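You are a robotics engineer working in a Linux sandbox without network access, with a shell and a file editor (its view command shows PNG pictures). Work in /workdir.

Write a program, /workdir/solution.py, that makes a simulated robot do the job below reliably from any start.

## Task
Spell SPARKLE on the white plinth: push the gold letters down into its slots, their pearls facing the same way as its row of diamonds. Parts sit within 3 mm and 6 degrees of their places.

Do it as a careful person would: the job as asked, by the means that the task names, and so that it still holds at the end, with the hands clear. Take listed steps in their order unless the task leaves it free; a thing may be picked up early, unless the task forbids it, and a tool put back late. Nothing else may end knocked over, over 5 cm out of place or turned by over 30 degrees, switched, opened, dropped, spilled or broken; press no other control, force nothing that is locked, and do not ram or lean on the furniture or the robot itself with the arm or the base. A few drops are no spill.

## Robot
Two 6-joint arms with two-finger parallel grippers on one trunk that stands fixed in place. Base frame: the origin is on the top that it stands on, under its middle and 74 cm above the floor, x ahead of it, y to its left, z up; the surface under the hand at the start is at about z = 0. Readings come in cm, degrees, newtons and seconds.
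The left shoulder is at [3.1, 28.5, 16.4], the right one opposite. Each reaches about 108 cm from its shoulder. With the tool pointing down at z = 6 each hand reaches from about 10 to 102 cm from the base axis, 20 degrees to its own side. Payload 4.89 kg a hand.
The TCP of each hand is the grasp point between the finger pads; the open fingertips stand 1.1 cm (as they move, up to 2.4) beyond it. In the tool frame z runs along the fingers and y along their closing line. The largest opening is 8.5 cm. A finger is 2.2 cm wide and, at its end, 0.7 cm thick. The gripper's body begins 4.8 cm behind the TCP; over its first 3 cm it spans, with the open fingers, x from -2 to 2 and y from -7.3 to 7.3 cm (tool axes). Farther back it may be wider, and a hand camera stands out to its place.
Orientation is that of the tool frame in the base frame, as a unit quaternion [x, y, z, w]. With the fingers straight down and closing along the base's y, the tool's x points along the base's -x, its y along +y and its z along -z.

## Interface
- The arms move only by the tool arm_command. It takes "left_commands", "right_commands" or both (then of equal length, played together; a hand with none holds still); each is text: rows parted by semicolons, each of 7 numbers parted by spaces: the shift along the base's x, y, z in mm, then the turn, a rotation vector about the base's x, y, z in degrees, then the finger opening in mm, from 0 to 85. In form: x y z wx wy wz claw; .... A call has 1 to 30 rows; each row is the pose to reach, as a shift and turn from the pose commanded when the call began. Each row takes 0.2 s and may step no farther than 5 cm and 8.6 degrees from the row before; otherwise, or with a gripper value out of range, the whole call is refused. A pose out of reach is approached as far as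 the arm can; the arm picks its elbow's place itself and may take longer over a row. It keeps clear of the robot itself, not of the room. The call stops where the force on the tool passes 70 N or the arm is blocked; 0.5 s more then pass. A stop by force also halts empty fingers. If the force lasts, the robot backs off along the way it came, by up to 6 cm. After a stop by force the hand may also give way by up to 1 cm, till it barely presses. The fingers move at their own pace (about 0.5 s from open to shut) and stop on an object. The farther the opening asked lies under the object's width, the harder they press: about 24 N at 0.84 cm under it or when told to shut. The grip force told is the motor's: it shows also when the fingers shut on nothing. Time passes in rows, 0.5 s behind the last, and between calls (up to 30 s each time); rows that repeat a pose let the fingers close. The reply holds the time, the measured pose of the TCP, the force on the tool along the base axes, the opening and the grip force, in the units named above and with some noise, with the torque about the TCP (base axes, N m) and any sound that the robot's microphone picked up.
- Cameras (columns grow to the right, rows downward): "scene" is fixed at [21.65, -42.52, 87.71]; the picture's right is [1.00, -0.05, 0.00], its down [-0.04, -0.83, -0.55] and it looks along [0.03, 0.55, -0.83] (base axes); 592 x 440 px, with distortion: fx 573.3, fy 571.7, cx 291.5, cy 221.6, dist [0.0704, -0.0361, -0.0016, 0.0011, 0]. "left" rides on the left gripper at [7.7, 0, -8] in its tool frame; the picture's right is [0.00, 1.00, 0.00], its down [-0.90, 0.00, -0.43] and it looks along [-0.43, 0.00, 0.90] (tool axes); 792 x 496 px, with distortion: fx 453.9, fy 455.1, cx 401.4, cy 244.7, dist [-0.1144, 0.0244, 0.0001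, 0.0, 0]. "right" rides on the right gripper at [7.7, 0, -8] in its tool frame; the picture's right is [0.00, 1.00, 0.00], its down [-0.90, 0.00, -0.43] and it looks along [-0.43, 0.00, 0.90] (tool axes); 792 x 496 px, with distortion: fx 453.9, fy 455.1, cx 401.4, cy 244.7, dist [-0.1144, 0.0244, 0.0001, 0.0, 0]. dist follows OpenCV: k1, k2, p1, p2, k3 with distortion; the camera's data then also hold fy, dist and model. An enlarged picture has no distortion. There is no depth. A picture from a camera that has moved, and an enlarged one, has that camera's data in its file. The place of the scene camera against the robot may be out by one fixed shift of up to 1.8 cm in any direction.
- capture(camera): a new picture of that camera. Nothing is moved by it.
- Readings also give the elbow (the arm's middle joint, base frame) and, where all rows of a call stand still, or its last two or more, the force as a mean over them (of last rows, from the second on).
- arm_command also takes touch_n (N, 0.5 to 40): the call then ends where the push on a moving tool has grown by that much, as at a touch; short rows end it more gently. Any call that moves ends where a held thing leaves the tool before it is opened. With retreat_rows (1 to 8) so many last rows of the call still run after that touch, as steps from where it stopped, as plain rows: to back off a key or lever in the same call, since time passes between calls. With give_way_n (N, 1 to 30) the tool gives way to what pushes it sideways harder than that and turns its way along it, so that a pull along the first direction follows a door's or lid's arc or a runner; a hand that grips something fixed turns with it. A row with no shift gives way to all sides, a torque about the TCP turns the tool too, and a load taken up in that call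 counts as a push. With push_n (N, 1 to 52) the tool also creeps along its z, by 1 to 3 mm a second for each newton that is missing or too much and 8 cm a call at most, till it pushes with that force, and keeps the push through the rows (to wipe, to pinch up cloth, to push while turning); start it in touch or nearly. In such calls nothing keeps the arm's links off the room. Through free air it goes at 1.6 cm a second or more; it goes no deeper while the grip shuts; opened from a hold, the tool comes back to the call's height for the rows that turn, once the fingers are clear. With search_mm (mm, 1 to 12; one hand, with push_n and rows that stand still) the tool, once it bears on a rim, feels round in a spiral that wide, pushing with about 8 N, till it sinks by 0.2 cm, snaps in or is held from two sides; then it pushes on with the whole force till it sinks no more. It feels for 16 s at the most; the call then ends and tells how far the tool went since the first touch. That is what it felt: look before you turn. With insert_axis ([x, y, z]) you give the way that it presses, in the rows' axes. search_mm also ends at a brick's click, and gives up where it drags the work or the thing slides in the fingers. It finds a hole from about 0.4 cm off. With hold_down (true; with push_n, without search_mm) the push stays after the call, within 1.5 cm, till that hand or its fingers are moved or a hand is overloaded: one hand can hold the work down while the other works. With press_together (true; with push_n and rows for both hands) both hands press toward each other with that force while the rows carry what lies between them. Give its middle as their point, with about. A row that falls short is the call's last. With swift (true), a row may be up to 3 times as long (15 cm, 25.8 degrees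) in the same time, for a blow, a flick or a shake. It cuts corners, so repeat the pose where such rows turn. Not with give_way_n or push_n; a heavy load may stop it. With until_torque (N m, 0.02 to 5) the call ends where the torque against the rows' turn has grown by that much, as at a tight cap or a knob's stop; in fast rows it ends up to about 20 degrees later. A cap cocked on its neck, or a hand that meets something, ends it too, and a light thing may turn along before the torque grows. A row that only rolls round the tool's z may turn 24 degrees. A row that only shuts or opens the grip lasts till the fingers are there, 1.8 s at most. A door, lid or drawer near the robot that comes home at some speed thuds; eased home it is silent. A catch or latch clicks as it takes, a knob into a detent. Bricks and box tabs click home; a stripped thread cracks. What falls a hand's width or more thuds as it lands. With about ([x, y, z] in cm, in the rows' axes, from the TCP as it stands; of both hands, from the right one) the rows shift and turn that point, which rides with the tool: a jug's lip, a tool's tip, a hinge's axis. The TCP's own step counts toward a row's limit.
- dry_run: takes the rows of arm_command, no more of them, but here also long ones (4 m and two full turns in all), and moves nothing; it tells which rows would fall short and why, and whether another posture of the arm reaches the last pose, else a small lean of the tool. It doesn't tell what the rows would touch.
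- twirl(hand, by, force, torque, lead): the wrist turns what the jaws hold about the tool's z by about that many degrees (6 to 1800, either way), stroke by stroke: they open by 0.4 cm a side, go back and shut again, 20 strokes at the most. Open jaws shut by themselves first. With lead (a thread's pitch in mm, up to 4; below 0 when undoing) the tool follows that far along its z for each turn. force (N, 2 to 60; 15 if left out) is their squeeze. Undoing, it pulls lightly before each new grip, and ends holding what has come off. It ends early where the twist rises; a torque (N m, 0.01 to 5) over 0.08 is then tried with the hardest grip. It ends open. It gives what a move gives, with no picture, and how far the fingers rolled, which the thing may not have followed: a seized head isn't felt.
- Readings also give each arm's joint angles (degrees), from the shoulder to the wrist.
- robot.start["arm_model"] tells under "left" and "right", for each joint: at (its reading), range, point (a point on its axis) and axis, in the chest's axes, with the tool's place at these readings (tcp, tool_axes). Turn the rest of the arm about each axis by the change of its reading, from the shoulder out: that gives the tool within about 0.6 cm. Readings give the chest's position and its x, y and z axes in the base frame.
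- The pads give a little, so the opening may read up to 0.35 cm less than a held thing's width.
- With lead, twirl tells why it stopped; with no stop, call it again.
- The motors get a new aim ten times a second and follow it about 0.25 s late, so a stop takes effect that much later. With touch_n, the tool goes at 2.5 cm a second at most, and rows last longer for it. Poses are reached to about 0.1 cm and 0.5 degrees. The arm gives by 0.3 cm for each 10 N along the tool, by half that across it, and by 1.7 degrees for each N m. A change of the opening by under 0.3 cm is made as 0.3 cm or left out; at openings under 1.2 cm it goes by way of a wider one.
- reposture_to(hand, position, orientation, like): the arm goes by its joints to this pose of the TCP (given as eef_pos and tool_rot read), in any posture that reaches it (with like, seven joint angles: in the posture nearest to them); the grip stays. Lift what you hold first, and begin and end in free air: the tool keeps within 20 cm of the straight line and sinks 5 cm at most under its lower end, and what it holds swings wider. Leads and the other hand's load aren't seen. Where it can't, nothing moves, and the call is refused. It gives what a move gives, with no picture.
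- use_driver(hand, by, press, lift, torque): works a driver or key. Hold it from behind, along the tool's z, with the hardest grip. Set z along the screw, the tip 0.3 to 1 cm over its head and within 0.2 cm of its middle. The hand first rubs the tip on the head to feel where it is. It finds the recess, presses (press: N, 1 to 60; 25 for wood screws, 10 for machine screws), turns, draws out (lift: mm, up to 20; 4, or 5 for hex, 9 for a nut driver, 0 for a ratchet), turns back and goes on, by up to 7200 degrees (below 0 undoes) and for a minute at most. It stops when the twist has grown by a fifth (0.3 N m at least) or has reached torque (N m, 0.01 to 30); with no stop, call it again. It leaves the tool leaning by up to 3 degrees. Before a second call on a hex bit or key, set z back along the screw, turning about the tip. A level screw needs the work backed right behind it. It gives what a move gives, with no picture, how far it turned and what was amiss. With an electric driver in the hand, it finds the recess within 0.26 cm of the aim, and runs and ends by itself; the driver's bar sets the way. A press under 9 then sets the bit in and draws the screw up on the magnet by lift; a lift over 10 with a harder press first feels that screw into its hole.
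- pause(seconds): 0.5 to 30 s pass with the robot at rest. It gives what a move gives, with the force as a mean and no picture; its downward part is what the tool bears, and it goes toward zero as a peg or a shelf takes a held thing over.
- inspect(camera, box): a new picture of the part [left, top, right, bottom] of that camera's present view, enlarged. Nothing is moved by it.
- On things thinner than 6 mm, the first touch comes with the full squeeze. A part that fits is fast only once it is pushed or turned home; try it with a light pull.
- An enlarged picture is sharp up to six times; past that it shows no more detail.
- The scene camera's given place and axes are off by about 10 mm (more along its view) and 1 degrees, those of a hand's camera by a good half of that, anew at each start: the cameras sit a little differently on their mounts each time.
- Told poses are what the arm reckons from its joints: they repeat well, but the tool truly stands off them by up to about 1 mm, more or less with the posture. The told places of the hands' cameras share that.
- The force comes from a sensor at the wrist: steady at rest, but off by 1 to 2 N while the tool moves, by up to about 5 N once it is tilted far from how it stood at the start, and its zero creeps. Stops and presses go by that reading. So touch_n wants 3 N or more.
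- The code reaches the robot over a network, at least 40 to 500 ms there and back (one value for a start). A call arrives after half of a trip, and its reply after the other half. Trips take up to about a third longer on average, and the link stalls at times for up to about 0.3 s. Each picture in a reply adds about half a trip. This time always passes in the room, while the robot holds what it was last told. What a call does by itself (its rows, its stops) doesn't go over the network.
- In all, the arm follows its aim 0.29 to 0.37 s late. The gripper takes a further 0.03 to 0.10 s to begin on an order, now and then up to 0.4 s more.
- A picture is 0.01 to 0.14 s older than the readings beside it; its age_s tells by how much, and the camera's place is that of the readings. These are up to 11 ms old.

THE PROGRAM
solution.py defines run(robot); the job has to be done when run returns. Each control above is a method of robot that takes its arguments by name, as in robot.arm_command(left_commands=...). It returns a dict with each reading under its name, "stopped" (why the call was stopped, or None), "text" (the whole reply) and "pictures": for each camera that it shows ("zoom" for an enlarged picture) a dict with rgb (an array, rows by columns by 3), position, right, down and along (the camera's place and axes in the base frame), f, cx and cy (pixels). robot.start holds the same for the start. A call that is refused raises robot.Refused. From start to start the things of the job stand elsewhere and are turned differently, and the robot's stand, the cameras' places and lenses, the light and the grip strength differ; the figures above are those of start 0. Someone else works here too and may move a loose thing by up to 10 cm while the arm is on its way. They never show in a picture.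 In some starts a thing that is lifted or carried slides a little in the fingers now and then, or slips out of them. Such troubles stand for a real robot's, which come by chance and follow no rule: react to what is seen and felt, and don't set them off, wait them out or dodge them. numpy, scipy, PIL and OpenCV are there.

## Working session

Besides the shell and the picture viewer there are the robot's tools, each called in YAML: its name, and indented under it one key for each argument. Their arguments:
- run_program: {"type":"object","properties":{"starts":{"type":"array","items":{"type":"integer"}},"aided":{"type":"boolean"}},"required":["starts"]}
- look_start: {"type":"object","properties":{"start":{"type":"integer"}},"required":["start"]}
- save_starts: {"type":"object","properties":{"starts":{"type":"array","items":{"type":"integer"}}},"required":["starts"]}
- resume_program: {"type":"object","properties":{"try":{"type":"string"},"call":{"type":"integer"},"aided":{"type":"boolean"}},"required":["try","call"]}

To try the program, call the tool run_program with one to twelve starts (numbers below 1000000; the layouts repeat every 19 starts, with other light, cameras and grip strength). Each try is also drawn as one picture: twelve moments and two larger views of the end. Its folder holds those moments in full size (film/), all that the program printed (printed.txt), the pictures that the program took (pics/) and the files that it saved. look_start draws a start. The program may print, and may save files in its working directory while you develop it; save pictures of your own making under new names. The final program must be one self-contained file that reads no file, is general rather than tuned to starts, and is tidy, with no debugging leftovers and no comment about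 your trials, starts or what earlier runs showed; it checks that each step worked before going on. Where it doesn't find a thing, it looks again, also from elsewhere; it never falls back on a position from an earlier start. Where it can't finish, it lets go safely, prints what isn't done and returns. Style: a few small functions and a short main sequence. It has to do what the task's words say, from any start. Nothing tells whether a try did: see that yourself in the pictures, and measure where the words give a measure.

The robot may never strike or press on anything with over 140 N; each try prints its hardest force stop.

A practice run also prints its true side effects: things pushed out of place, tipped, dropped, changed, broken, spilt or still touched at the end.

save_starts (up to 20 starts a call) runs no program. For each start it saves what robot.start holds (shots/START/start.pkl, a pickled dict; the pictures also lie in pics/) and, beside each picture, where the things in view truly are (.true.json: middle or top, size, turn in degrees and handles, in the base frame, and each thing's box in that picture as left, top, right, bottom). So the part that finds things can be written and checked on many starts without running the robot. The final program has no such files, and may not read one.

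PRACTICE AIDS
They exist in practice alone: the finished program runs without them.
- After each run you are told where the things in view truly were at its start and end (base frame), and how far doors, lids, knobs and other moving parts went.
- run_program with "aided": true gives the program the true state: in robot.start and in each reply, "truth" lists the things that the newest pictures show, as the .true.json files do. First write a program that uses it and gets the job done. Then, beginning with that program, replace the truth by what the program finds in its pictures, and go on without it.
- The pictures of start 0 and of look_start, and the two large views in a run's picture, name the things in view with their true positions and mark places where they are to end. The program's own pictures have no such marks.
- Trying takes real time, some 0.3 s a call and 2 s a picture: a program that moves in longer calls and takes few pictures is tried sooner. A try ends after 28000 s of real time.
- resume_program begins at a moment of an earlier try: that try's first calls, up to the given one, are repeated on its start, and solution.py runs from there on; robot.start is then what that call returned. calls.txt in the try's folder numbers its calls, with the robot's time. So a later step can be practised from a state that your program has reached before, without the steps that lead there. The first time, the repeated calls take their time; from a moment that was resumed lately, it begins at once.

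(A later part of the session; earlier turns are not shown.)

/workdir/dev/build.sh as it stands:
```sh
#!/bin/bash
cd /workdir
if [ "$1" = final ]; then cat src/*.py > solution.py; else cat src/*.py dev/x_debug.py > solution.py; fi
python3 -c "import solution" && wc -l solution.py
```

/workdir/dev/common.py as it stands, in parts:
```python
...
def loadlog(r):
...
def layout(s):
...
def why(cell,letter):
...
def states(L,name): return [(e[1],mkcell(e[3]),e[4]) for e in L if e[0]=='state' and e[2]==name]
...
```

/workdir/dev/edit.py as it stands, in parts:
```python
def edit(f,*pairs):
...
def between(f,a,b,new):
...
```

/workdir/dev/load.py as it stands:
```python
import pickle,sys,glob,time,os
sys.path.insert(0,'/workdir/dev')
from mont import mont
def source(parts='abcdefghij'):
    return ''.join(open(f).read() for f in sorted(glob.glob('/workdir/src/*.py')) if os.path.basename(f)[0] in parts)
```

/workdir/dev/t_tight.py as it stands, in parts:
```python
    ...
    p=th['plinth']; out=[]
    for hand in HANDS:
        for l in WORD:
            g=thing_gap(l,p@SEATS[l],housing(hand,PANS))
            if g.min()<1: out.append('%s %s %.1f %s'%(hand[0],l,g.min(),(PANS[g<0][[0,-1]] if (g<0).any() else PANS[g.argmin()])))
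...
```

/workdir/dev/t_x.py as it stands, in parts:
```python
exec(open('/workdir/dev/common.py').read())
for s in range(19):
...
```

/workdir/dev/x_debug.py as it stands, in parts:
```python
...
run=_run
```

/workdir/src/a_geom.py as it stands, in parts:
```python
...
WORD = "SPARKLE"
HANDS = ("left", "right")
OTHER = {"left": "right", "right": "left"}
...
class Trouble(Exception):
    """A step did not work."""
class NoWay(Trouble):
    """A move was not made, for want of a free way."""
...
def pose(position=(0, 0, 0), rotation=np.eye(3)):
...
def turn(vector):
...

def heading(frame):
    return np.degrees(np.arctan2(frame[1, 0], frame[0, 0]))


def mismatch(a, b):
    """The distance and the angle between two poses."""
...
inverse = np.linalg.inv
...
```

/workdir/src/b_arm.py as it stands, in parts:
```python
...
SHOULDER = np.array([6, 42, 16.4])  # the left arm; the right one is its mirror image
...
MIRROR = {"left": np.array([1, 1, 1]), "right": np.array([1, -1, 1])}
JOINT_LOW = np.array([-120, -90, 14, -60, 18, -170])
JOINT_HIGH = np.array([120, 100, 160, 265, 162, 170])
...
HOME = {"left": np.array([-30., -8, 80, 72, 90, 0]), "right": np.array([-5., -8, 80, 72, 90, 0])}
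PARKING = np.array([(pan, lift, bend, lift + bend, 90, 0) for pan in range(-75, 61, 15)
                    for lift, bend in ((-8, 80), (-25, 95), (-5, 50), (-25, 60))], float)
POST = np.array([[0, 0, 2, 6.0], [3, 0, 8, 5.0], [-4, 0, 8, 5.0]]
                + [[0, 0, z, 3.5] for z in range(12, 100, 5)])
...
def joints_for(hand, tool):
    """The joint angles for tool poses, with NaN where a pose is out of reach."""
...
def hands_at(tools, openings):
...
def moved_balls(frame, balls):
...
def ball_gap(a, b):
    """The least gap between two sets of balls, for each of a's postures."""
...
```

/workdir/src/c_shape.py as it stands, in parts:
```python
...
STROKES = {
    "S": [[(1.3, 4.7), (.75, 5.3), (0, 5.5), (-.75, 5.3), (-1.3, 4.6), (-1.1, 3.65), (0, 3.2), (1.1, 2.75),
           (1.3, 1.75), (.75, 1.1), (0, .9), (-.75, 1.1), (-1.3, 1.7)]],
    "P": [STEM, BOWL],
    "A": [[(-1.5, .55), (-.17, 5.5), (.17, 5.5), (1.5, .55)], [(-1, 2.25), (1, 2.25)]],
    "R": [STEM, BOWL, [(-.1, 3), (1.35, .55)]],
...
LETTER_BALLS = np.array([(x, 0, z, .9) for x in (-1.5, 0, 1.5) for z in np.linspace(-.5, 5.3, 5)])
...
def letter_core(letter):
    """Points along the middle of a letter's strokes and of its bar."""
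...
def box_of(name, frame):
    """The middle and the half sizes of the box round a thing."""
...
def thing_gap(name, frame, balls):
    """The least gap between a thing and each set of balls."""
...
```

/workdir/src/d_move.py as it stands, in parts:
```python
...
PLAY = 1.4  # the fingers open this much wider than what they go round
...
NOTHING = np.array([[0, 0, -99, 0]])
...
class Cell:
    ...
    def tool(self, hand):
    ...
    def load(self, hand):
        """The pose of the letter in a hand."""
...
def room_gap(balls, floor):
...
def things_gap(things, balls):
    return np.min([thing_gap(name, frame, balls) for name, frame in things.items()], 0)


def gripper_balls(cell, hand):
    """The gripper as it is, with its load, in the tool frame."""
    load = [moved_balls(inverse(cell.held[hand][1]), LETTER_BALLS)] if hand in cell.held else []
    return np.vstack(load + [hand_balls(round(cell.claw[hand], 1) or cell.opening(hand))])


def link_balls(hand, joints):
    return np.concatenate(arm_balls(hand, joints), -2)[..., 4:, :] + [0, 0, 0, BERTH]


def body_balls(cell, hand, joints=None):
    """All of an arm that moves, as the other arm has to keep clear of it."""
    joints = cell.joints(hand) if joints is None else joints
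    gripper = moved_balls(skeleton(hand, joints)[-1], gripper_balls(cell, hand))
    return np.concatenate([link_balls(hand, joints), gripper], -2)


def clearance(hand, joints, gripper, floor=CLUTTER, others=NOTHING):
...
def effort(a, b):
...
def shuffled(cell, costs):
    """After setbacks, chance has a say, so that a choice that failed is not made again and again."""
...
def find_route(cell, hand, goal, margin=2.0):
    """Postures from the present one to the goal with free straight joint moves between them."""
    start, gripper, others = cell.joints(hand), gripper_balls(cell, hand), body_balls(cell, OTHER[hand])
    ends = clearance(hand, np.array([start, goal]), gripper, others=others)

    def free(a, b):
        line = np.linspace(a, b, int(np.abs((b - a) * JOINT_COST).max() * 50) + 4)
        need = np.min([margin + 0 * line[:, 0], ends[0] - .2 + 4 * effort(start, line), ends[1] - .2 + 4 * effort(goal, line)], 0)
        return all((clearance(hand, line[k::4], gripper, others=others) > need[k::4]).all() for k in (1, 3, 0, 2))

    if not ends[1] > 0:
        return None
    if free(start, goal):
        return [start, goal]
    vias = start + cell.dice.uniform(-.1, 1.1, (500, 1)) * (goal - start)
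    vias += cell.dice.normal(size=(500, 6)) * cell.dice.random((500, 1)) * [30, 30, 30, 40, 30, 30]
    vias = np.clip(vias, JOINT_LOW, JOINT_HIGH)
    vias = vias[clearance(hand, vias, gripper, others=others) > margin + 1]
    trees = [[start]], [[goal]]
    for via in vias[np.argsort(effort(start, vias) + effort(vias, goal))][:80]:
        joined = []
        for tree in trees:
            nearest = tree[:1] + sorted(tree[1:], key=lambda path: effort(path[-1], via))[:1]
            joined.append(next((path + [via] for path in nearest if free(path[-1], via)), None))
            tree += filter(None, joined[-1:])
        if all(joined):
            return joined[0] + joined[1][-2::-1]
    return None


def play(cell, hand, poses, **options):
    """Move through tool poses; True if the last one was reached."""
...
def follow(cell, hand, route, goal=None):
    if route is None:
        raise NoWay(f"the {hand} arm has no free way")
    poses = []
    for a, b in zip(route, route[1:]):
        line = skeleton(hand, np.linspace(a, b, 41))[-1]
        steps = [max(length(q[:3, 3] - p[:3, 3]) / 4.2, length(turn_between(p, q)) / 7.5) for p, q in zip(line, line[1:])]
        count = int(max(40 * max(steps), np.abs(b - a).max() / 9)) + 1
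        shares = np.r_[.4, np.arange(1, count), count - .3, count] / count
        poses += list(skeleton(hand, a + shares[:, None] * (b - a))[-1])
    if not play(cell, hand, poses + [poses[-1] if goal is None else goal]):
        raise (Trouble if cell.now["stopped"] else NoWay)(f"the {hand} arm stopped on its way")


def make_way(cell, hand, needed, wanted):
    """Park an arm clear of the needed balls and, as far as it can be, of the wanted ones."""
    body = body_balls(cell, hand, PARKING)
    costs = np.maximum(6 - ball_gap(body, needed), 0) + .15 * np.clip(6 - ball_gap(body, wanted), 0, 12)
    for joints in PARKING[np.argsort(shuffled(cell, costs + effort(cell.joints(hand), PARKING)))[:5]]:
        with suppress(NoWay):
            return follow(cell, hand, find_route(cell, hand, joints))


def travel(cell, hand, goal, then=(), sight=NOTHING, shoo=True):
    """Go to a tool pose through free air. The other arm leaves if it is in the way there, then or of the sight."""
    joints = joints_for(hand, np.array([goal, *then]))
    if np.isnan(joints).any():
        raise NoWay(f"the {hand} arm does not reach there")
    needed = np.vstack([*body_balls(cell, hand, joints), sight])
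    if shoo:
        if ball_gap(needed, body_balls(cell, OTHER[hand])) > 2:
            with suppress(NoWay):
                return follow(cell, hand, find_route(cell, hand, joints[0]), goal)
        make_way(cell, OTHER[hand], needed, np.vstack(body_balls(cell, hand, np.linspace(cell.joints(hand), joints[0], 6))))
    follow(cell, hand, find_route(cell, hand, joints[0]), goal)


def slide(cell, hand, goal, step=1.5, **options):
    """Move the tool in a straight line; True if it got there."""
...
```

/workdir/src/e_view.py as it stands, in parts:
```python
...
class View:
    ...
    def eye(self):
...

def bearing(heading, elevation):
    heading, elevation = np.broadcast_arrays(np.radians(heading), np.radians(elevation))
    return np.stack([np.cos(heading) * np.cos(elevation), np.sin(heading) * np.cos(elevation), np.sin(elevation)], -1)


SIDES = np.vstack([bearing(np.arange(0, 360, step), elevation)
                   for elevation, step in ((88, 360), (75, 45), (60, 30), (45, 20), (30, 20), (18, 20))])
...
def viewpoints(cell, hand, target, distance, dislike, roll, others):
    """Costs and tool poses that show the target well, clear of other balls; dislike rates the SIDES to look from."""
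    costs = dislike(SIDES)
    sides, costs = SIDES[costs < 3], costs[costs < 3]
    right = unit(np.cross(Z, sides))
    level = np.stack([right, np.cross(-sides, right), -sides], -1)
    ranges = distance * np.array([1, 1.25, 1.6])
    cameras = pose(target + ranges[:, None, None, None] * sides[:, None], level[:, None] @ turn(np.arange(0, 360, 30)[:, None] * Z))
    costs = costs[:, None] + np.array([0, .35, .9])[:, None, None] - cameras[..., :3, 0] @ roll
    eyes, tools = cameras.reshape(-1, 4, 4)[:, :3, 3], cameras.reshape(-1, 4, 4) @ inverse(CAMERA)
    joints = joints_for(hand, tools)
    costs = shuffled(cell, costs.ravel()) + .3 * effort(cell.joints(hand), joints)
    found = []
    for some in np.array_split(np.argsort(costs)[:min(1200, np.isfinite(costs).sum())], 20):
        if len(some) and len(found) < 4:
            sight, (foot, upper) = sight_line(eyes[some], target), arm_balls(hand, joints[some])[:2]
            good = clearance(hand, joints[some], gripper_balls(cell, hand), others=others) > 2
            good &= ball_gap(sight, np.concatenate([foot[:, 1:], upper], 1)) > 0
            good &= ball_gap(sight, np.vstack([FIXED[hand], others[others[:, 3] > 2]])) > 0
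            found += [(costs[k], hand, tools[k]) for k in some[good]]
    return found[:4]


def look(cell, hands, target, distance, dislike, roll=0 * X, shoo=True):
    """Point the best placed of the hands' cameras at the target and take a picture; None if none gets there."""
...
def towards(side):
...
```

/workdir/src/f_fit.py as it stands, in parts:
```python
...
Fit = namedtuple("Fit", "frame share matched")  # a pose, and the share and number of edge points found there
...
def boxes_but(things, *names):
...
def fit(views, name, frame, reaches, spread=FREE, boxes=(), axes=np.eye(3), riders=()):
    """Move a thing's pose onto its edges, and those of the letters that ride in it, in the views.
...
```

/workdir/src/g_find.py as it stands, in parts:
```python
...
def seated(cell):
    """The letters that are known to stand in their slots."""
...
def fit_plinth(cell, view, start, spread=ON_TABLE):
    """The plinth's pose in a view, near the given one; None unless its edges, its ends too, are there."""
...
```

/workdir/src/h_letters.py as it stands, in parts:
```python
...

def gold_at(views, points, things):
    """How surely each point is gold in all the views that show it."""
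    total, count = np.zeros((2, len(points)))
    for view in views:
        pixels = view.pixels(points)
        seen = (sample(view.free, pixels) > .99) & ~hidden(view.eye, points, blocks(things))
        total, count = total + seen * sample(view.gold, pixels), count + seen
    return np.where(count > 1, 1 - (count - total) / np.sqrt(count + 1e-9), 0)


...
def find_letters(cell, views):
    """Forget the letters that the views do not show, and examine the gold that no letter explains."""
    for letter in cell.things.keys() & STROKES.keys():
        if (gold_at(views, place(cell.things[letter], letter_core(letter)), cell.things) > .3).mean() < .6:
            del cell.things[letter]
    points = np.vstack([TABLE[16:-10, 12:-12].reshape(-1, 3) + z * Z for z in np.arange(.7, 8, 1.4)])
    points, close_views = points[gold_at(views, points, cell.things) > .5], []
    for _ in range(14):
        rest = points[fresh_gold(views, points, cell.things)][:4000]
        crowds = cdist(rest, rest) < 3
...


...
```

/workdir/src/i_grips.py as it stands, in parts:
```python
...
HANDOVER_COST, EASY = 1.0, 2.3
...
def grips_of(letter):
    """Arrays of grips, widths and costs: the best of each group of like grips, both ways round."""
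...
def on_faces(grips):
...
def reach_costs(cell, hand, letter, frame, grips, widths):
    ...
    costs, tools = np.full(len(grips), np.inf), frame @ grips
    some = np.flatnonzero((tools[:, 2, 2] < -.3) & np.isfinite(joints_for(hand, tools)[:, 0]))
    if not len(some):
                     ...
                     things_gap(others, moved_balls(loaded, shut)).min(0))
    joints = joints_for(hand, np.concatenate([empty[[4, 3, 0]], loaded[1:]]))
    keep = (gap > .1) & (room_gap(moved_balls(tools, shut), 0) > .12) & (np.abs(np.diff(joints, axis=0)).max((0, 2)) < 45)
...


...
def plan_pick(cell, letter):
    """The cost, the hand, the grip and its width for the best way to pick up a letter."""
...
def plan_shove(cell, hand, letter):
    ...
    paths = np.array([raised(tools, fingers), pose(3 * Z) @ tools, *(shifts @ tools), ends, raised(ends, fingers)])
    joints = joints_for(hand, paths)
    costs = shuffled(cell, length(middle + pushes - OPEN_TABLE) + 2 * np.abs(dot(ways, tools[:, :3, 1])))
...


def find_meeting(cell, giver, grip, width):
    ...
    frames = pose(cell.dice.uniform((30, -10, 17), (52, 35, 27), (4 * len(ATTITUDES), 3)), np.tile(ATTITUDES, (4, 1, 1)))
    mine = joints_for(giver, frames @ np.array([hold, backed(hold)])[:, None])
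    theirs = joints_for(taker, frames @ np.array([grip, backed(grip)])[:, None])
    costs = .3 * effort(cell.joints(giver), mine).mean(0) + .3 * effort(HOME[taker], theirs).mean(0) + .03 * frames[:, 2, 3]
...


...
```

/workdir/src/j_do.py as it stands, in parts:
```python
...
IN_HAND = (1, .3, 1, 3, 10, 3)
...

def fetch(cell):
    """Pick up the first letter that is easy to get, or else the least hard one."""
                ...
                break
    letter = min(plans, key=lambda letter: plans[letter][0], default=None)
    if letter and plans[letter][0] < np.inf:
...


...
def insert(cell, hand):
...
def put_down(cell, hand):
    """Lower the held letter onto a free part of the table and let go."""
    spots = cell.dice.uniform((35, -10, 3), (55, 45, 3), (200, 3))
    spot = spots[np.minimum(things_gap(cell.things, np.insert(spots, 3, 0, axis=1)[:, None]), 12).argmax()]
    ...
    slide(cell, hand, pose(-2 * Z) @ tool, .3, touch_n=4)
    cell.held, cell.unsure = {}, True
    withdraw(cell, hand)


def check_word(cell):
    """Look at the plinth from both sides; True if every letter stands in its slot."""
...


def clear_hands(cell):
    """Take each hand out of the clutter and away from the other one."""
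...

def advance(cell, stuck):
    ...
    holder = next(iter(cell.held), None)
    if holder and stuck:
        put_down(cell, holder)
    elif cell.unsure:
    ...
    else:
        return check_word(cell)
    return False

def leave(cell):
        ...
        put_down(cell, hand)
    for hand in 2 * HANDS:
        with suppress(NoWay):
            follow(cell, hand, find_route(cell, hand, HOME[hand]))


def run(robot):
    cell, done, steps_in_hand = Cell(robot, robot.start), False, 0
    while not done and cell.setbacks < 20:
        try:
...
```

```bash
cd /workdir; cp -r src old/src3; cat > dev/e1.py <<'EOF'
import sys; sys.path.insert(0,'/workdir/dev')
from edit import *
edit('e_view',('''def bearing(heading, elevation):
    heading, elevation = np.broadcast_arrays(np.radians(heading), np.radians(elevation))
    return np.stack([np.cos(heading) * np.cos(elevation), np.sin(heading) * np.cos(elevation), np.sin(elevation)], -1)


''',''),
('joints = joints_for(hand, tools)','joints = reach(cell, hand, tools)'))
edit('a_geom',('''def heading(frame):''','''def bearing(azimuth, elevation):
    azimuth, elevation = np.broadcast_arrays(np.radians(azimuth), np.radians(elevation))
    return np.stack([np.cos(azimuth) * np.cos(elevation), np.sin(azimuth) * np.cos(elevation), np.sin(elevation)], -1)


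def heading(frame):'''))
edit('b_arm',('range(-75, 61, 15)','range(-75, 91, 15)'),
('''POST = np''','''PANS = np.arange(-120, 121, 2)
HOUSING = np.insert(SHOULDER - 13.8 * bearing(90 - PANS, 0), 3, 8.8, axis=1)  # a ball round the shoulder's drum, at each pan
POST = np'''))
edit('d_move',('''    return np.min([thing_gap(name, frame, balls) for name, frame in things.items()], 0)
''','''    return np.min([thing_gap(name, frame, balls) for name, frame in things.items()], 0)


def barred_pan(hand, frames):
    """The highest pan at which an arm's shoulder drum would strike a letter at one of these poses."""
    letters = np.vstack([NOTHING, *(moved_balls(frame, LETTER_BALLS) for frame in frames)])
    return PANS[ball_gap(HOUSING[:, None] * np.r_[MIRROR[hand], 1], letters) < 0].max(initial=-np.iinfo(PANS.dtype).max)


def least_pan(cell, hand, *frames):
    """An arm stays on the inner side of the letters under its drum, and of the one that is about to stand there."""
    standing = [frame for name, frame in cell.things.items() if name in STROKES]
    return barred_pan(hand, [*frames, *standing, *(cell.slot(letter) for letter, _ in cell.held.values())]) + 2


def reach(cell, hand, tools, *frames):
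    """Like joints_for, but only in the range of pans that the letters leave."""
    joints = joints_for(hand, tools)
    return np.where(joints[..., :1] >= least_pan(cell, hand, *frames), joints, np.nan)
'''),
('.max(initial=-np.iinfo(PANS.dtype).max)','.max(initial=PANS[0] - 2)'),
('''    vias = np.clip(vias, JOINT_LOW, JOINT_HIGH)
''','''    vias = np.clip(vias, np.r_[least_pan(cell, hand), JOINT_LOW[1:]], JOINT_HIGH)
'''),
('''    if not play(cell, hand, poses + [poses[-1] if goal is None else goal]):
        raise (Trouble if cell.now["stopped"] else NoWay)(f"the {hand} arm stopped on its way")
''','''    if play(cell, hand, poses + [poses[-1] if goal is None else goal]):
        return
    if not cell.now["stopped"]:
        raise NoWay(f"the {hand} arm fell short")
    cell.unsure, cell.setbacks = True, cell.setbacks + 3
    reached = np.argmin([sum(mismatch(passed, cell.tool(hand))) for passed in poses])
    slide(cell, hand, poses[max(reached - 2, 0)])
    raise Trouble(f"the {hand} arm was stopped on its way")
'''),
('''def make_way(cell, hand, needed, wanted):
    """Park an arm clear of the needed balls and, as far as it can be, of the wanted ones."""
    body = body_balls(cell, hand, PARKING)
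''','''def make_way(cell, hand, needed=NOTHING, wanted=NOTHING):
    """Park an arm clear of the needed balls and, as far as it can be, of the wanted ones."""
    postures = PARKING[PARKING[:, 0] >= least_pan(cell, hand)]
    body = body_balls(cell, hand, postures)
'''),
('for joints in PARKING[np.argsort(shuffled(cell, costs + effort(cell.joints(hand), PARKING)))[:5]]:','for joints in postures[np.argsort(shuffled(cell, costs + effort(cell.joints(hand), postures)))[:5]]:'),
('''    joints = joints_for(hand, np.array([goal, *then]))
''','''    joints, other = reach(cell, hand, np.array([goal, *then])), OTHER[hand]
'''),
('''        if ball_gap(needed, body_balls(cell, OTHER[hand])) > 2:
''','''        if ball_gap(needed, body_balls(cell, other)) > 2 and cell.joints(other)[0] > least_pan(cell, other) - 1:
'''),
('make_way(cell, OTHER[hand], needed, np','make_way(cell, other, needed, np'))
edit('i_grips',('np.isfinite(joints_for(hand, tools)[:, 0]))','np.isfinite(reach(cell, hand, tools)[:, 0]))'),
('joints = joints_for(hand, np.concatenate([empty[[4, 3, 0]], loaded[1:]]))','joints = reach(cell, hand, np.concatenate([empty[[4, 3, 0]], loaded[1:]]), frame)'),
('joints = joints_for(hand, paths)','joints = reach(cell, hand, paths)'),
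('mine = joints_for(giver,','mine = reach(cell, giver,'),('theirs = joints_for(taker,','theirs = reach(cell, taker,'))
edit('h_letters',('def gold_at(views, points, things):','def gold_at(views, points, things, unseen=0):'),
('np.sqrt(count + 1e-9), 0)','np.sqrt(count + 1e-9), unseen)'),
('letter_core(letter)), cell.things) > .3)','letter_core(letter)), cell.things, unseen=1) > .3)'))
between('j_do','def fetch(cell):','    letter = min(plans','''def loose_letters(cell):
    return [letter for letter in WORD if letter in cell.things and letter not in seated(cell)]


def bars_arm(cell, letter):
    """Whether a letter, once seated, keeps the left arm from swinging out to the table's left."""
    return barred_pan("left", [cell.slot(letter)]) >= PANS[0]


def lies_left(cell, letter):
    return cell.things[letter][1, 3] > 28


def fetch(cell):
    """Pick up the first letter that is easy to get, or else the least hard one. Those that will bar the arm go last."""
    plans = {}
    delay = {letter: bars_arm(cell, letter) * (20 - 10 * lies_left(cell, letter)) for letter in loose_letters(cell)}
    for letter in sorted(delay, key=delay.get):
        cost, *plan = plan_pick(cell, letter)
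        plans[letter] = cost + delay[letter] - min(delay.values()), *plan
        if plans[letter][0] < EASY:
            break
''')
between('j_do','def check_word(cell):','def clear_hands','''def side_views(cell, target, distance):
    """Views of a part of the plinth from its front and its back, their cameras placed by the plinth itself."""
    plinth = cell.things["plinth"]
    views = [look(cell, HANDS, target + 2 * Z, distance, towards(side * plinth[:3, 1] + Z)) for side in (-1, 1)]
    for view in filter(None, views):
        seen = fit_plinth(cell, view, plinth)
        if seen is not None:
            view.camera = plinth @ inverse(seen) @ view.camera
            yield view


def in_slot(cell, letter, views):
    slot = cell.slot(letter)
    if not views:
        return False
    frame, share, _ = fit(views, letter, slot, (.3, .15, .1), IN_HAND, boxes_but(cell.things, letter), slot[:3, :3])
    distance, angle = mismatch(frame, slot)
    return share > .5 and distance < .3 and angle < 6


def check_word(cell):
    """Look at the plinth from both sides, and closer at a doubtful letter; True if every letter stands in its slot."""
    views = list(side_views(cell, cell.things["plinth"][:3, 3], 38))
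    if not views:
        cell.unsure = True
        raise Trouble("the plinth is not where it was")
    for letter in WORD:
        if not (in_slot(cell, letter, views) or in_slot(cell, letter, list(side_views(cell, cell.slot(letter)[:3, 3], 28)))):
            del cell.things[letter]
            cell.unsure = True
    return not cell.unsure


''')
edit('j_do',('''    if holder and stuck:
''','''    too_soon = holder and bars_arm(cell, cell.held[holder][0]) and any(lies_left(cell, name) for name in loose_letters(cell))
    if holder and (stuck or too_soon):
'''),
('(55, 45, 3)','(55, 22, 3)'),
('''    for hand in 2 * HANDS:
        with suppress(NoWay):
            follow(cell, hand, find_route(cell, hand, HOME[hand]))
''','''    for hand in HANDS:
        make_way(cell, hand)
'''))
EOF
cat dev/edit.py; python3 dev/e1.py && dev/build.sh; grep -n "reach" src/*.py | grep -v "reach(cell\|reach_costs" | cut -c1-150
```

```text
def edit(f,*pairs):
    f='/workdir/src/'+f; s=open(f).read()
    for a,b in pairs:
        assert s.count(a)>=1,(f,a); s=s.replace(a,b)
    open(f,'w').write(s)
def between(f,a,b,new):
    f='/workdir/src/'+f; s=open(f).read(); i=s.index(a); j=s.index(b,i) if b else len(s)
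    open(f,'w').write(s[:i]+new+s[j:])
src/b_arm.py:1:# ---------------------------------------------------------------- the arms' shape and reach
src/b_arm.py:37:    """The joint angles for tool poses, with NaN where a pose is out of reach."""
src/d_move.py:123:    """Move through tool poses; True if the last one was reached."""
src/d_move.py:168:        raise NoWay(f"the {hand} arm does not reach there")
src/d_move.py:187:    """Slide to a pose that should be reached without a touch."""
src/e_view.py:91:        reach, way = length(rays)[:, None], unit(rays)
src/e_view.py:94:        hit = (dot(centres, centres) - along**2 < (self.robot[:, 3] + .15)**2) & (along > 0) & (along < reach + .3)
src/f_fit.py:41:def find_edges(view, name, frame, reach, boxes=()):
src/f_fit.py:52:    reach = max(reach * view.scale(frame[:3, 3]), 2.5)
src/f_fit.py:53:    offsets = np.arange(-reach - 3, reach + 3, .5)
src/f_fit.py:55:    response = edge_response(view, name, line) * np.exp(-.7 * (offsets / reach)**2) * (np.abs(offsets) <= reach)
src/f_fit.py:91:def fit(views, name, frame, reaches, spread=FREE, boxes=(), axes=np.eye(3), riders=()):
src/f_fit.py:94:    Each reach is how far edges are looked for in one round. The spread tells how freely the
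src/f_fit.py:97:    for reach in reaches:
src/f_fit.py:99:        found = [find_edges(view, part, at, reach, [*boxes, *boxes_but(parts, part)]) for view in views for part, at in parts.items()]
src/j_do.py:76:    raise Trouble("no letter lay within the fingers' reach")Traceback (most recent call last):
  File "/workdir/dev/e1.py", line 3, in <module>
    edit('e_view',('''def bearing(heading, elevation):
    ~~~~^^^^^^^^^^^^^^^^^^^^^^^^^^^^^^^^^^^^^^^^^^^^^^
        heading, elevation = np.broadcast_arrays(np.radians(heading), np.radians(elevation))
        ^^^^^^^^^^^^^^^^^^^^^^^^^^^^^^^^^^^^^^^^^^^^^^^^^^^^^^^^^^^^^^^^^^^^^^^^^^^^^^^^^^^^
    ...<3 lines>...
    ''',''),
    ^^^^^^^^
    ('joints = joints_for(hand, tools)','joints = reach(cell, hand, tools)'))
    ^^^^^^^^^^^^^^^^^^^^^^^^^^^^^^^^^^^^^^^^^^^^^^^^^^^^^^^^^^^^^^^^^^^^^^^^^
  File "/workdir/dev/edit.py", line 2, in edit
    f='/workdir/src/'+f; s=open(f).read()
                           ~~~~^^^
FileNotFoundError: [Errno 2] No such file or directory: '/workdir/src/e_view'
```

```bash
cd /workdir; sed -i "s#f='/workdir/src/'+f;#f='/workdir/src/'+f.removesuffix('.py')+'.py';#" dev/edit.py; sed -i 's/\breach(cell/usable_joints(cell/g' dev/e1.py; python3 dev/e1.py && dev/build.sh; cat dev/t_all.py
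```

```text
1723 solution.py
exec(open('/workdir/dev/common.py').read())
if __name__=='__main__':
  for l in WORD: g,w,c=grips_of(l); print(l,len(g),end=' ')
  print()
  for s in map(int,sys.argv[1:]):
    st=pickle.load(open('/workdir/shots/%s/start.pkl'%s,'rb')); cell=Cell(None,st); cell.things=layout(s); print(s,end=': ')
    for l in WORD:
        if l not in cell.things: print(l,'?',end='  '); continue
        cost,h,g,w=plan_pick(cell,l); print(l,'%.1f'%cost,h and h[0],'' if not h else '%.1f/%.0f'%(w,np.degrees(np.arccos(-(cell.things[l]@g)[2,2]))),end='  ')
        if not h: print(); why(cell,l)
    print(flush=True)
```

```bash
cd /workdir/dev; cat > t_dry.py <<'EOF'
exec(open('/workdir/dev/common.py').read())
import time
def first_things(s):
    for r in sorted(glob.glob('/workdir/runs/*_start*'))[::-1]:
        if int(r.split('start')[1])%19==s%19:
            try: L=pickle.load(open(r+'/log.pkl','rb')); c=states(L,'fetch')[0][1]
            except Exception: continue
            if all(l in c.things for l in WORD): return c.things
    return layout(s%19)
EV=[]
def play(cell,hand,poses,**k):
    p=poses[-1].copy()
    if k.get('touch_n')==8: p[2,3]+=.6
    J=joints_for(hand,np.array(poses)); j=joints_for(hand,p); cell.now=dict(cell.now)
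    if np.isnan(j).any(): EV.append('NAN'); j=cell.joints(hand)
    if np.nanmin(J[:,0],initial=999)<=barred_pan(hand,[cell.things[l] for l in seated(cell)]): EV.append('BARRED %s %.0f'%(hand,np.nanmin(J[:,0])))
    cell.now[hand+'_eef_pos']=p[:3,3]; cell.now[hand+'_tool_rot']=Rotation.from_matrix(p[:3,:3]).as_quat(); cell.now[hand+'_joint angles']=np.insert(j,2,0); cell.now['stopped']=None
    cell.now[hand+'_opening']=cell.claw[hand] or cell.now[hand+'_opening']
    return True
class V:
    def __init__(s,hand): s.hand=hand
def take_view(cell,hand,target): return V(hand)
def fit(views,name,frame,*a,**k): return Fit(frame,1,100)
def measure_hold(*a): pass
def sight_slot(cell,hand,w):
    if not w and EV[-1:]!=['nowatch']: EV.append('nowatch')
def fit_plinth(cell,view,start,*a): return start
def close_on(cell,hand,letter,width): cell.claw[hand]=0; cell.now[hand+'_opening']=width
def side_views(cell,target,distance):
    plinth=cell.things['plinth']; v=[look(cell,HANDS,target+2*Z,distance,towards(side*plinth[:3,1]+Z)) for side in(-1,1)]
    EV.append('check%d'%sum(x is not None for x in v)); return filter(None,v)
def survey(cell):
    EV.append('survey'); cell.unsure=False
    for l in WORD:
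        if l not in cell.things and not cell.held: cell.things[l]=pose((45,10,.68),turn(90*X)); EV.append('respawn '+l)
def wrap(n,f2):
    f=globals()[n]
    def g(*a): EV.append(f2(*a)); return f(*a)
    globals()[n]=g
wrap('pick',lambda c,l,h,g,w:'| %s:%s'%(l,h[0])); wrap('hand_over',lambda c,h:'pass'); wrap('insert',lambda c,h:'ins-'+h[0]); wrap('put_down',lambda c,h:'DOWN'); wrap('shove',lambda c,l:'SHOVE')
_p=print
def print(*a): EV.append('['+' '.join(map(str,a))+']')
class R:
    Refused=ValueError
_Cell=Cell
def go(s):
    global Cell
    EV.clear(); st=pickle.load(open('/workdir/shots/%s/start.pkl'%(s%38),'rb')); cell=_Cell(None,st); cell.things=dict(first_things(s)); cell.dice=np.random.default_rng(s)
    Cell=lambda *a:cell; r=R(); r.start=st; t=time.process_time(); run(r)
    return '%d %s cpu %.0f'%(s,' '.join(EV),time.process_time()-t)
if __name__=='__main__':
    from multiprocessing import Pool
    for o in Pool(4).imap(go,list(map(int,sys.argv[1:]))): _p(o,flush=True)
EOF
nproc; OMP_NUM_THREADS=1 OPENBLAS_NUM_THREADS=1 timeout 550 python3 t_dry.py 9 15 17 2 12 16 18 3
```

```text
2
```

```bash
cd /workdir/dev; sed -i "s/    from multiprocessing import Pool/    for s in sys.argv[1:]: _p(go(int(s)),flush=True)/; /for o in Pool/d" t_dry.py; export OMP_NUM_THREADS=1 OPENBLAS_NUM_THREADS=1; (timeout 250 python3 t_dry.py 9 17 > /tmp/a.txt 2>&1 &  timeout 250 python3 t_dry.py 15 2 >/tmp/b.txt 2>&1; wait); cat /tmp/a.txt /tmp/b.txt
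```

```text
15 survey respawn E | R:r ins-r | K:l pass ins-r nowatch | L:r ins-r | E:r pass ins-l | A:l pass pass ins-l | S:r ins-r | P:l pass ins-r check2 [SPARKLE stands complete.] cpu 23
```

```bash
cd /workdir/dev; python3 - <<'EOF'
s=open('t_dry.py').read()
s=s.replace("def g(*a): EV.append(f2(*a)); return f(*a)","def g(*a):\n        EV.append(f2(*a))\n        if len(EV)>60: raise SystemExit(' '.join(EV))\n        return f(*a)")
open('t_dry.py','w').write(s)
EOF
export OMP_NUM_THREADS=1 OPENBLAS_NUM_THREADS=1; (timeout 200 python3 t_dry.py 9 > /tmp/a.txt 2>&1 &  timeout 200 python3 t_dry.py 2 >/tmp/b.txt 2>&1; wait); cat /tmp/a.txt /tmp/b.txt
```

```text
survey | A:l ins-l | R:r pass ins-l | L:r ins-r | E:l ins-l | P:l DOWN survey respawn P | S:l DOWN survey respawn S | P:l DOWN survey respawn P | P:l DOWN survey respawn P | P:l DOWN survey respawn P | P:l DOWN survey respawn P | P:l DOWN survey respawn P | P:l DOWN survey respawn P | P:l DOWN survey respawn P | P:l DOWN survey respawn P | P:l DOWN survey respawn P | P:l DOWN survey respawn P | P:l DOWN survey respawn P | P:l
2 survey | P:l pass ins-r | A:l pass ins-r | R:r pass ins-l | L:r pass ins-l | E:l ins-l | K:l pass ins-r | S:l pass ins-r check2 [SPARKLE stands complete.] cpu 31
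```

```bash
cd /workdir/dev; grep -E "plan K|  K at" ../runs/015_start9/trace.txt | head; cat > t_k.py <<'EOF'
exec(open('/workdir/dev/common.py').read())
c=states(loadlog('015_start9'),'fetch')[0][1]
for n,f in c.things.items(): print(n,box_of(n,f)[0][:3,3].round(1),f[:3,1].round(2),f[:3,2].round(2))
print(least_pan(c,'left'),least_pan(c,'right'))
print(plan_pick(c,'K')[:2]); why(c,'K')
EOF
python3 t_k.py
```

```text
  70  167.7     K at [33.54, 61.06, 2.16] yaw -177.5 tilt 94 | true [33.7, 60.9, 2.1] 172.0 94
 220  588.9     plan K (inf None None None) cpu 0.7
 245  645.2     plan K (inf None None None) cpu 0.1
 246  653.7     plan K (inf None None None) cpu 0.1
plinth [29.6 23.9  1.4] [0.55 0.84 0.  ] [0. 0. 1.]
stand 1 [32.  -7.6  1. ] [-1. -0.  0.] [ 0. -0.  1.]
stand 2 [31.4 51.6  1. ] [0.02 1.   0.  ] [ 0. -0.  1.]
R [20.2 -4.5  0.7] [ 0.   -0.01  1.  ] [-1.    0.05  0.  ]
E [36.  48.3  4.6] [ 1.   -0.03  0.02] [-0.02 -0.    1.  ]
P [ 28.7 -22.1   0.7] [ 0. -0.  1.] [ 0.06 -1.   -0.  ]
S [46.3 -8.7  0.7] [ 0.   -0.01  1.  ] [ 0.99 -0.13 -0.  ]
T [26.9 47.2  4.5] [ 1.   -0.04 -0.01] [ 0.01 -0.02  1.  ]
K [33.5 61.1  2.2] [0.15 0.99 0.02] [-0.99  0.15 -0.08]
A [27.3 54.4  4.6] [1.   0.04 0.01] [-0.01 -0.    1.  ]
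L [27.5 -4.7  4.6] [ 1.   -0.   -0.01] [ 0.01 -0.    1.  ]
-120 -120
(inf, None)
K left table 114 things 15 ik 12
    [ 1.3 31.5 67.8 18.8 25.  18.9  9.7] [-66.  14. 124.  99.  81.  12.] [-0.1  -0.62 -0.78] 7.2 1.27 [ True  True  True]
    [ 1.3 31.5 67.8 20.4 25.  19.2  9.7] [ -66.   14.  124.   99.   81. -168.] [-0.1  -0.62 -0.78] 7.2 1.27 [ True  True  True]
    [ 1.1 31.5 67.8 18.9 25.2 19.1  9.7] [-67.  14. 123.  99.  81.  12.] [-0.1  -0.62 -0.78] 7.2 1.47 [ True  True  True]
    [ 1.1 31.5 67.8 20.5 25.2 19.3  9.7] [ -67.   14.  123.   99.   81. -168.] [-0.1  -0.62 -0.78] 7.2 1.47 [ True  True  True]
    [-2.4 37.2 74.  11.9 20.4 12.9 11.4] [-92.  16. 131.  92.  62. -46.] [ 0.49 -0.72 -0.5 ] 0.9 0.69 [ True  True  True]
    [-2.4 37.2 74.  14.6 20.4 15.7 11.4] [-92.  16. 131.  92.  62. 134.] [ 0.49 -0.72 -0.5 ] 0.9 0.69 [ True  True  True]
K right table 114 things 15 ik 2
    [ 1.6 -0.7 10.2 80.9 66.9 26.1  9.9] [ 65.  83.  16. 139.  79. 168.] [ 0.1   0.65 -0.76] 7.2 1.27 [ True  True False]
    [ 1.6 -0.7 10.2 80.6 66.9 26.1  9.9] [ 65.  83.  16. 139.  79. -12.] [ 0.1   0.65 -0.76] 7.2 1.27 [ True  True False]
```

```bash
cd /workdir/dev; cat >> t_k.py <<'EOF'
f=c.things['K']; g,w,co=grips_of('K'); t=f@g; fg=on_faces(g); print(len(g),fg.sum(),(fg&(t[:,2,2]<-.3)).sum())
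ok=fg&(t[:,2,2]<-.7)
for k in np.flatnonzero(ok)[:40]:
    b=moved_balls(t[k],hands_at(np.eye(4),[w[k]+PLAY])[0])
    print(t[k,:3,3].round(1),t[k,:3,2].round(2),round(room_gap(b,0),2),{n:round(float(thing_gap(n,x,b)),2) for n,x in c.things.items() if thing_gap(n,x,b)<1})
EOF
python3 t_k.py | tail -42; grep -B3 -A3 "recognise (K" ../runs/015_start9/trace.txt | cut -c1-200
```

```text
    [ 1.6 -0.7 10.2 80.6 66.9 26.1  9.9] [ 65.  83.  16. 139.  79. -12.] [ 0.1   0.65 -0.76] 7.2 1.27 [ True  True False]
832 468 166
[32.  61.2  2.3] [ 0.33 -0.04 -0.94] -0.27 {'stand 2': -0.4, 'K': 0.48, 'A': 0.26}
[32.1 61.2  2. ] [ 0.56 -0.07 -0.82] -0.44 {'stand 2': -0.4, 'K': 0.48, 'A': -0.26}
[31.4 61.3  2.7] [ 0.56 -0.07 -0.82] 0.21 {'stand 2': -0.4, 'K': 0.48, 'A': 0.04}
[33.2 61.   2.4] [-0.18  0.04 -0.98] -0.14 {'stand 2': -0.4, 'K': 0.48}
[31.2 61.3  2.3] [ 0.08  0.   -1.  ] -0.17 {'stand 2': -0.4, 'K': 0.48, 'A': 0.94}
[34.  60.9  2.5] [ 0.08  0.   -1.  ] 0.05 {'stand 2': -0.4, 'K': 0.48}
[32.5 61.1  2.3] [-0.18  0.04 -0.98] -0.19 {'stand 2': -0.4, 'K': 0.48}
[33.4 61.   2.4] [ 0.33 -0.04 -0.94] -0.16 {'stand 2': -0.4, 'K': 0.48}
[31.4 61.3  2. ] [ 0.56 -0.07 -0.82] -0.49 {'stand 2': -0.4, 'K': 0.48, 'A': -0.14}
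[31.3 61.3  2.2] [ 0.33 -0.04 -0.94] -0.32 {'stand 2': -0.4, 'K': 0.48, 'A': -0.04}
[32.8 61.1  2.1] [ 0.56 -0.07 -0.82] -0.38 {'stand 2': -0.4, 'K': 0.48, 'A': -0.27}
[31.3 61.3  2.9] [ 0.33 -0.04 -0.94] 0.37 {'stand 2': -0.4, 'K': 0.48, 'A': 0.25}
[31.9 61.2  2.3] [ 0.08  0.   -1.  ] -0.11 {'stand 2': -0.4, 'K': 0.48}
[32.1 61.2  2.7] [ 0.56 -0.07 -0.82] 0.26 {'stand 2': -0.4, 'K': 0.48, 'A': -0.09}
[33.1 61.   2.8] [-0.42  0.08 -0.9 ] 0.28 {'stand 2': -0.4, 'K': 0.48}
[33.2 61.   3.1] [-0.18  0.04 -0.98] 0.56 {'stand 2': -0.4, 'K': 0.48}
[31.9 61.2  3. ] [ 0.33 -0.04 -0.94] 0.43 {'stand 2': -0.4, 'K': 0.48, 'A': 0.48}
[32.8 61.1  2.8] [ 0.56 -0.07 -0.82] 0.32 {'stand 2': -0.4, 'K': 0.48, 'A': -0.07}
[31.8 61.2  3. ] [-0.18  0.04 -0.98] 0.45 {'stand 2': -0.4, 'K': 0.48}
[31.1 61.3  2.9] [-0.18  0.04 -0.98] 0.39 {'stand 2': -0.4, 'K': 0.48}
[33.2 61.   3.2] [ 0.08  0.   -1.  ] 0.7 {'stand 2': -0.4, 'K': 0.48}
[33.3 61.   3.1] [ 0.33 -0.04 -0.94] 0.54 {'stand 2': -0.4, 'K': 0.48}
[31.9 61.2  3. ] [ 0.08  0.   -1.  ] 0.59 {'stand 2': -0.4, 'K': 0.48}
[32.9 61.1  3.1] [-0.64  0.11 -0.76] 0.71 {'stand 2': -0.4, 'K': 0.48}
[33.6 60.9  2.5] [-0.64  0.11 -0.76] 0.07 {'stand 2': -0.4, 'K': 0.58}
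[31.1 61.3  3.7] [ 0.08  0.   -1.  ] 1.23 {'stand 2': -0.37, 'K': 0.48}
[34.5 60.8  2.9] [-0.42  0.08 -0.9 ] 0.41 {'stand 2': -0.4, 'K': 0.58}
[34.1 60.9  2.4] [ 0.33 -0.04 -0.94] -0.09 {'stand 2': -0.4, 'K': 0.58}
[34.3 60.8  2.5] [-0.64  0.11 -0.76] 0.13 {'stand 2': -0.4, 'K': 0.58}
[33.8 60.9  2.2] [-0.42  0.08 -0.9 ] -0.35 {'stand 2': -0.4, 'K': 0.58}
[34.7 60.8  2.6] [ 0.08  0.   -1.  ] 0.12 {'stand 2': -0.4, 'K': 0.58}
[34.5 60.8  2.2] [-0.42  0.08 -0.9 ] -0.29 {'stand 2': -0.4, 'K': 0.58}
[34.6 60.8  2.5] [-0.18  0.04 -0.98] -0.02 {'stand 2': -0.4, 'K': 0.58}
[34.2 60.9  2.2] [ 0.56 -0.07 -0.82] -0.26 {'stand 2': -0.4, 'K': 0.58, 'A': -0.14}
[31.6 61.2  3.4] [-0.42  0.08 -0.9 ] 0.87 {'stand 2': -0.4, 'K': 0.48}
[32.1 61.2  3.8] [-0.64  0.11 -0.76] 1.35 {'stand 2': -0.3, 'K': 0.48}
[34.2 60.8  3.2] [-0.64  0.11 -0.76] 0.83 {'stand 2': -0.4, 'K': 0.58}
[33.2 61.   4.5] [ 0.33 -0.04 -0.94] 1.93 {'stand 2': -0.07, 'K': 0.48}
[34.1 60.9  2.9] [ 0.56 -0.07 -0.82] 0.44 {'stand 2': -0.4, 'K': 0.58, 'A': 0.38}
[35.3 60.7  2.5] [-0.18  0.04 -0.98] 0.04 {'stand 2': -0.4, 'K': 0.58}
  68  164.3    = recognise (T P([26.93, 47.24, 2.1] r[0.5, 1.4, -92.2]) True) cpu 3.8
  68  164.3   = examine True cpu 78.1
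  68  164.3   > examine [33.96, 61.11, 2.54] [11]
  70  167.7    = recognise (K P([35.9, 60.7, 2.35] r[-6.5, -94.4, -7.4]) True) cpu 2.9
  70  167.7   = examine True cpu 2.9
  70  167.7   > examine [27.17, 54.6, 3.85] [12]
  70  167.7    = recognise (A P([27.3, 54.46, 2.2] r[0.4, -0.2, -88.0]) True) cpu 3.7
```

```bash
cd /workdir; cat > dev/e2.py <<'EOF'
import sys; sys.path.insert(0,'/workdir/dev')
from edit import *
between('j_do','def lies_left(cell, letter):','    for letter in sorted(delay','''def left_behind(cell):
    """The loose letters that a barred left arm could not get."""
    return [letter for letter in loose_letters(cell) if cell.things[letter][1, 3] > 28]


def fetch(cell):
    """Pick up the first letter that is easy to get, or else the least hard one. Those that will bar the arm go last."""
    plans, left = {}, left_behind(cell)
    ready = [letter for letter in loose_letters(cell) if letter in left or not (left and bars_arm(cell, letter))]
    delay = {letter: 10 * bars_arm(cell, letter) for letter in ready}
''')
edit('j_do',('''    too_soon = holder and bars_arm(cell, cell.held[holder][0]) and any(lies_left(cell, name) for name in loose_letters(cell))
    if holder and (stuck or too_soon):
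''','''    if holder and (stuck or bars_arm(cell, cell.held[holder][0]) and left_behind(cell)):
'''),
('''    cell.held, cell.unsure = {}, True
''','''    cell.held, cell.unsure, cell.setbacks = {}, True, cell.setbacks + 1
'''),
('; True if every letter stands in its slot."""',', to see that all stand in their slots."""'),
('''            cell.unsure = True
    return not cell.unsure
''','''            cell.unsure = True
    if cell.unsure:
        raise Trouble("not every letter stands in its slot")
'''),
('''        return check_word(cell)
''','''        check_word(cell)
        return True
'''),('cell.setbacks < 20','cell.setbacks < 25'))
EOF
python3 dev/e2.py; cd dev; export OMP_NUM_THREADS=1 OPENBLAS_NUM_THREADS=1; (timeout 500 python3 t_dry.py 9 17 16 18 3 0 1 4 5 6 > /tmp/a.txt 2>&1 &  timeout 500 python3 t_dry.py 15 34 12 7 8 10 11 13 14 >/tmp/b.txt 2>&1; wait); cat /tmp/a.txt /tmp/b.txt
```

```text
9 survey | A:l ins-l | R:r pass ins-l | L:r ins-r | E:l ins-l SHOVE [Setback: no letter lay within the fingers' reach] survey respawn K | K:r pass ins-l | S:l pass [Setback: the left arm has no free way] pass ins-r | P:l pass ins-r check2 [SPARKLE stands complete.] cpu 30
BARRED left -72 survey BARRED left -72 | L:l BARRED left -70 pass ins-r | K:r pass pass ins-r | E:r pass [Setback: the left arm has no free way] pass pass ins-r SHOVE [Setback: no letter lay within the fingers' reach] survey SHOVE [Setback: no letter lay within the fingers' reach] survey SHOVE [Setback: no letter lay within the fingers' reach] survey SHOVE [Setback: no letter lay within the fingers' reach] survey SHOVE [Setback: no letter lay within the fingers' reach] survey SHOVE [Setback: no letter lay within the fingers' reach] survey SHOVE [Setback: no letter lay within the fingers' reach] survey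 SHOVE [Setback: no letter lay within the fingers' reach] survey SHOVE [Setback: no letter lay within the fingers' reach] survey SHOVE [Setback: no letter lay within the fingers' reach] survey SHOVE [Setback: no letter lay within the fingers' reach] survey SHOVE [Setback: no letter lay within the fingers' reach] survey SHOVE [Setback: no letter lay within the fingers' reach] survey SHOVE [Setback: no letter lay within the fingers' reach] survey SHOVE [Setback: no letter lay within the fingers' reach] survey SHOVE
15 survey respawn E | R:r ins-r | K:l pass ins-r nowatch | L:r ins-r | E:r pass ins-l | A:l pass pass ins-l | S:r ins-r | P:l pass ins-r check2 [SPARKLE stands complete.] cpu 22
BARRED left -88 survey BARRED left -88 | L:r BARRED left -87 ins-r | E:r pass pass ins-r SHOVE [Setback: no letter lay within the fingers' reach] survey SHOVE [Setback: no letter lay within the fingers' reach] survey SHOVE [Setback: no letter lay within the fingers' reach] survey SHOVE [Setback: no letter lay within the fingers' reach] survey respawn A SHOVE [Setback: no letter lay within the fingers' reach] survey SHOVE [Setback: no letter lay within the fingers' reach] survey SHOVE [Setback: no letter lay within the fingers' reach] survey SHOVE [Setback: no letter lay within the fingers' reach] survey SHOVE [Setback: no letter lay within the fingers' reach] survey SHOVE [Setback: no letter lay within the fingers' reach] survey SHOVE [Setback: no letter lay within the fingers' reach] survey SHOVE [Setback: no letter lay within the fingers' reach] survey SHOVE [Setback: no letter lay within the fingers' reach] survey SHOVE [Setback: no letter lay within the fingers' reach] survey SHOVE [Setback: no letter lay within the fingers' reach] survey SHOVE [Setback: no letter lay within the fingers'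 reach] survey SHOVE [Setback: no letter lay within the fingers' reach] survey SHOVE
```

```bash
cd /workdir/dev; sed -i 's/    EV.clear(); st=pickle/    Cell=_Cell; EV.clear(); st=pickle/' t_dry.py; export OMP_NUM_THREADS=1 OPENBLAS_NUM_THREADS=1; (timeout 550 python3 t_dry.py 28 17 36 16 18 3 0 1 4 5 6 > /tmp/a.txt 2>&1 &  timeout 550 python3 t_dry.py 34 53 12 7 8 10 11 13 14 >/tmp/b.txt 2>&1; wait); cat /tmp/a.txt /tmp/b.txt
```

```text
28 survey | A:l ins-l | R:r pass ins-l | L:r ins-r | E:l ins-l SHOVE [Setback: no letter lay within the fingers' reach] survey respawn K | K:r pass ins-l | S:l pass ins-r | P:l pass ins-r check2 [SPARKLE stands complete.] cpu 39
17 survey | R:r ins-r | K:l ins-l | L:l pass ins-r | E:l ins-l | A:l pass [Setback: the hands cannot pass A] pass [Setback: the hands cannot pass A] pass [Setback: the hands cannot pass A] pass [Setback: the hands cannot pass A] pass [Setback: the hands cannot pass A] pass [Setback: the hands cannot pass A] pass [Setback: the hands cannot pass A] DOWN survey respawn A | A:l pass ins-r | S:r ins-r | P:r ins-r check2 [SPARKLE stands complete.] cpu 21
36 survey | R:r ins-r | K:l ins-l | L:l pass ins-r | E:l ins-l | A:l pass [Setback: the hands cannot pass A] pass [Setback: the hands cannot pass A] pass [Setback: the hands cannot pass A] pass [Setback: the hands cannot pass A] pass [Setback: the hands cannot pass A] pass [Setback: the hands cannot pass A] pass [Setback: the hands cannot pass A] DOWN survey respawn A | A:l pass ins-r | S:r ins-r | P:r ins-r check2 [SPARKLE stands complete.] cpu 15
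16 survey respawn P | S:r pass ins-l | A:l pass ins-r | R:r ins-r | K:l ins-l | L:r ins-r | E:l ins-l | P:l pass ins-r check2 [SPARKLE stands complete.] cpu 16
18 survey | P:r ins-r | A:l ins-l | R:r ins-r | K:l pass ins-r | L:l pass ins-r | E:l ins-l | S:l pass ins-r check2 [SPARKLE stands complete.] cpu 12
3 survey | S:r pass ins-l | P:r pass ins-l | A:r pass ins-l | K:l ins-l | L:l ins-l | E:l ins-l | R:r pass ins-l check2 [SPARKLE stands complete.] cpu 12
survey | S:r ins-r | P:l ins-l | K:l ins-l | L:r ins-r | R:l [Setback: the left arm has no free way] | R:l pass ins-r | E:l pass ins-r nowatch SHOVE [Setback: no letter lay within the fingers' reach] survey SHOVE [Setback: no letter lay within the fingers' reach] survey SHOVE [Setback: no letter lay within the fingers' reach] survey SHOVE [Setback: no letter lay within the fingers' reach] survey SHOVE [Setback: no letter lay within the fingers' reach] survey SHOVE [Setback: no letter lay within the fingers' reach] survey SHOVE [Setback: no letter lay within the fingers' reach] survey SHOVE [Setback: no letter lay within the fingers' reach] survey SHOVE [Setback: no letter lay within the fingers' reach] survey SHOVE [Setback: no letter lay within the fingers' reach] survey SHOVE [Setback: no letter lay within the fingers' reach] survey SHOVE [Setback: no letter lay within the fingers' reach] survey SHOVE [Setback: no letter lay within the fingers' reach] survey SHOVE [Setback: no letter lay within the fingers' reach] survey SHOVE
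34 survey respawn E | R:r NAN ins-r | K:l pass ins-r nowatch | L:r ins-r | E:r pass ins-l | A:l pass pass ins-l | S:r ins-r | P:l pass ins-r [Setback: the right arm has no free way] ins-r [Setback: the right arm has no free way] ins-r [Setback: the right arm has no free way] ins-r [Setback: the right arm has no free way] ins-r [Setback: the right arm has no free way] ins-r [Setback: the right arm has no free way] DOWN survey respawn P | P:l pass ins-r check2 [SPARKLE stands complete.] cpu 40
53 survey respawn E | R:r ins-r | K:l pass ins-r nowatch | L:r ins-r | E:r pass ins-l | A:l pass pass ins-l | S:r ins-r | P:l pass ins-r check2 [SPARKLE stands complete.] cpu 15
12 survey | P:l pass ins-r | A:l pass ins-r | R:r pass ins-l | K:l ins-l | L:r ins-r | E:l pass ins-r | S:l pass ins-r check2 [SPARKLE stands complete.] cpu 15
7 survey | S:r ins-r | P:r pass ins-l | R:l pass ins-r | K:l pass ins-r | L:r ins-r | E:l ins-l | A:l pass pass ins-l check2 [SPARKLE stands complete.] cpu 13
8 survey | S:r pass ins-l | P:r pass ins-l | A:l ins-l | R:r pass ins-l | K:l pass ins-r | L:r ins-r | E:l ins-l [Setback: the left arm has no free way] ins-l [Setback: the left arm has no free way] ins-l [Setback: the left arm has no free way] ins-l [Setback: the left arm has no free way] ins-l check2 [SPARKLE stands complete.] cpu 15
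10 survey | S:r pass ins-l | P:r pass ins-l | A:l ins-l | R:r pass ins-l | K:l pass ins-r | L:r ins-r | E:l pass ins-r check2 [SPARKLE stands complete.] cpu 14
11 survey | S:r ins-r | P:r ins-r | A:l pass ins-r | R:r pass ins-l | K:l ins-l | L:r pass ins-l | E:l pass ins-r check2 [SPARKLE stands complete.] cpu 13
13 survey | P:l pass ins-r | A:l pass ins-r | K:l ins-l | L:r ins-r | E:l ins-l | R:r pass ins-l | S:r pass ins-l check2 [SPARKLE stands complete.] cpu 21
14 survey | S:r ins-r | R:l pass ins-r | K:l pass ins-r | L:r pass ins-l | E:l pass ins-r | P:l pass ins-r SHOVE [Setback: no letter lay within the fingers' reach] survey respawn A | A:l pass ins-r check2 [SPARKLE stands complete.] cpu 43
```

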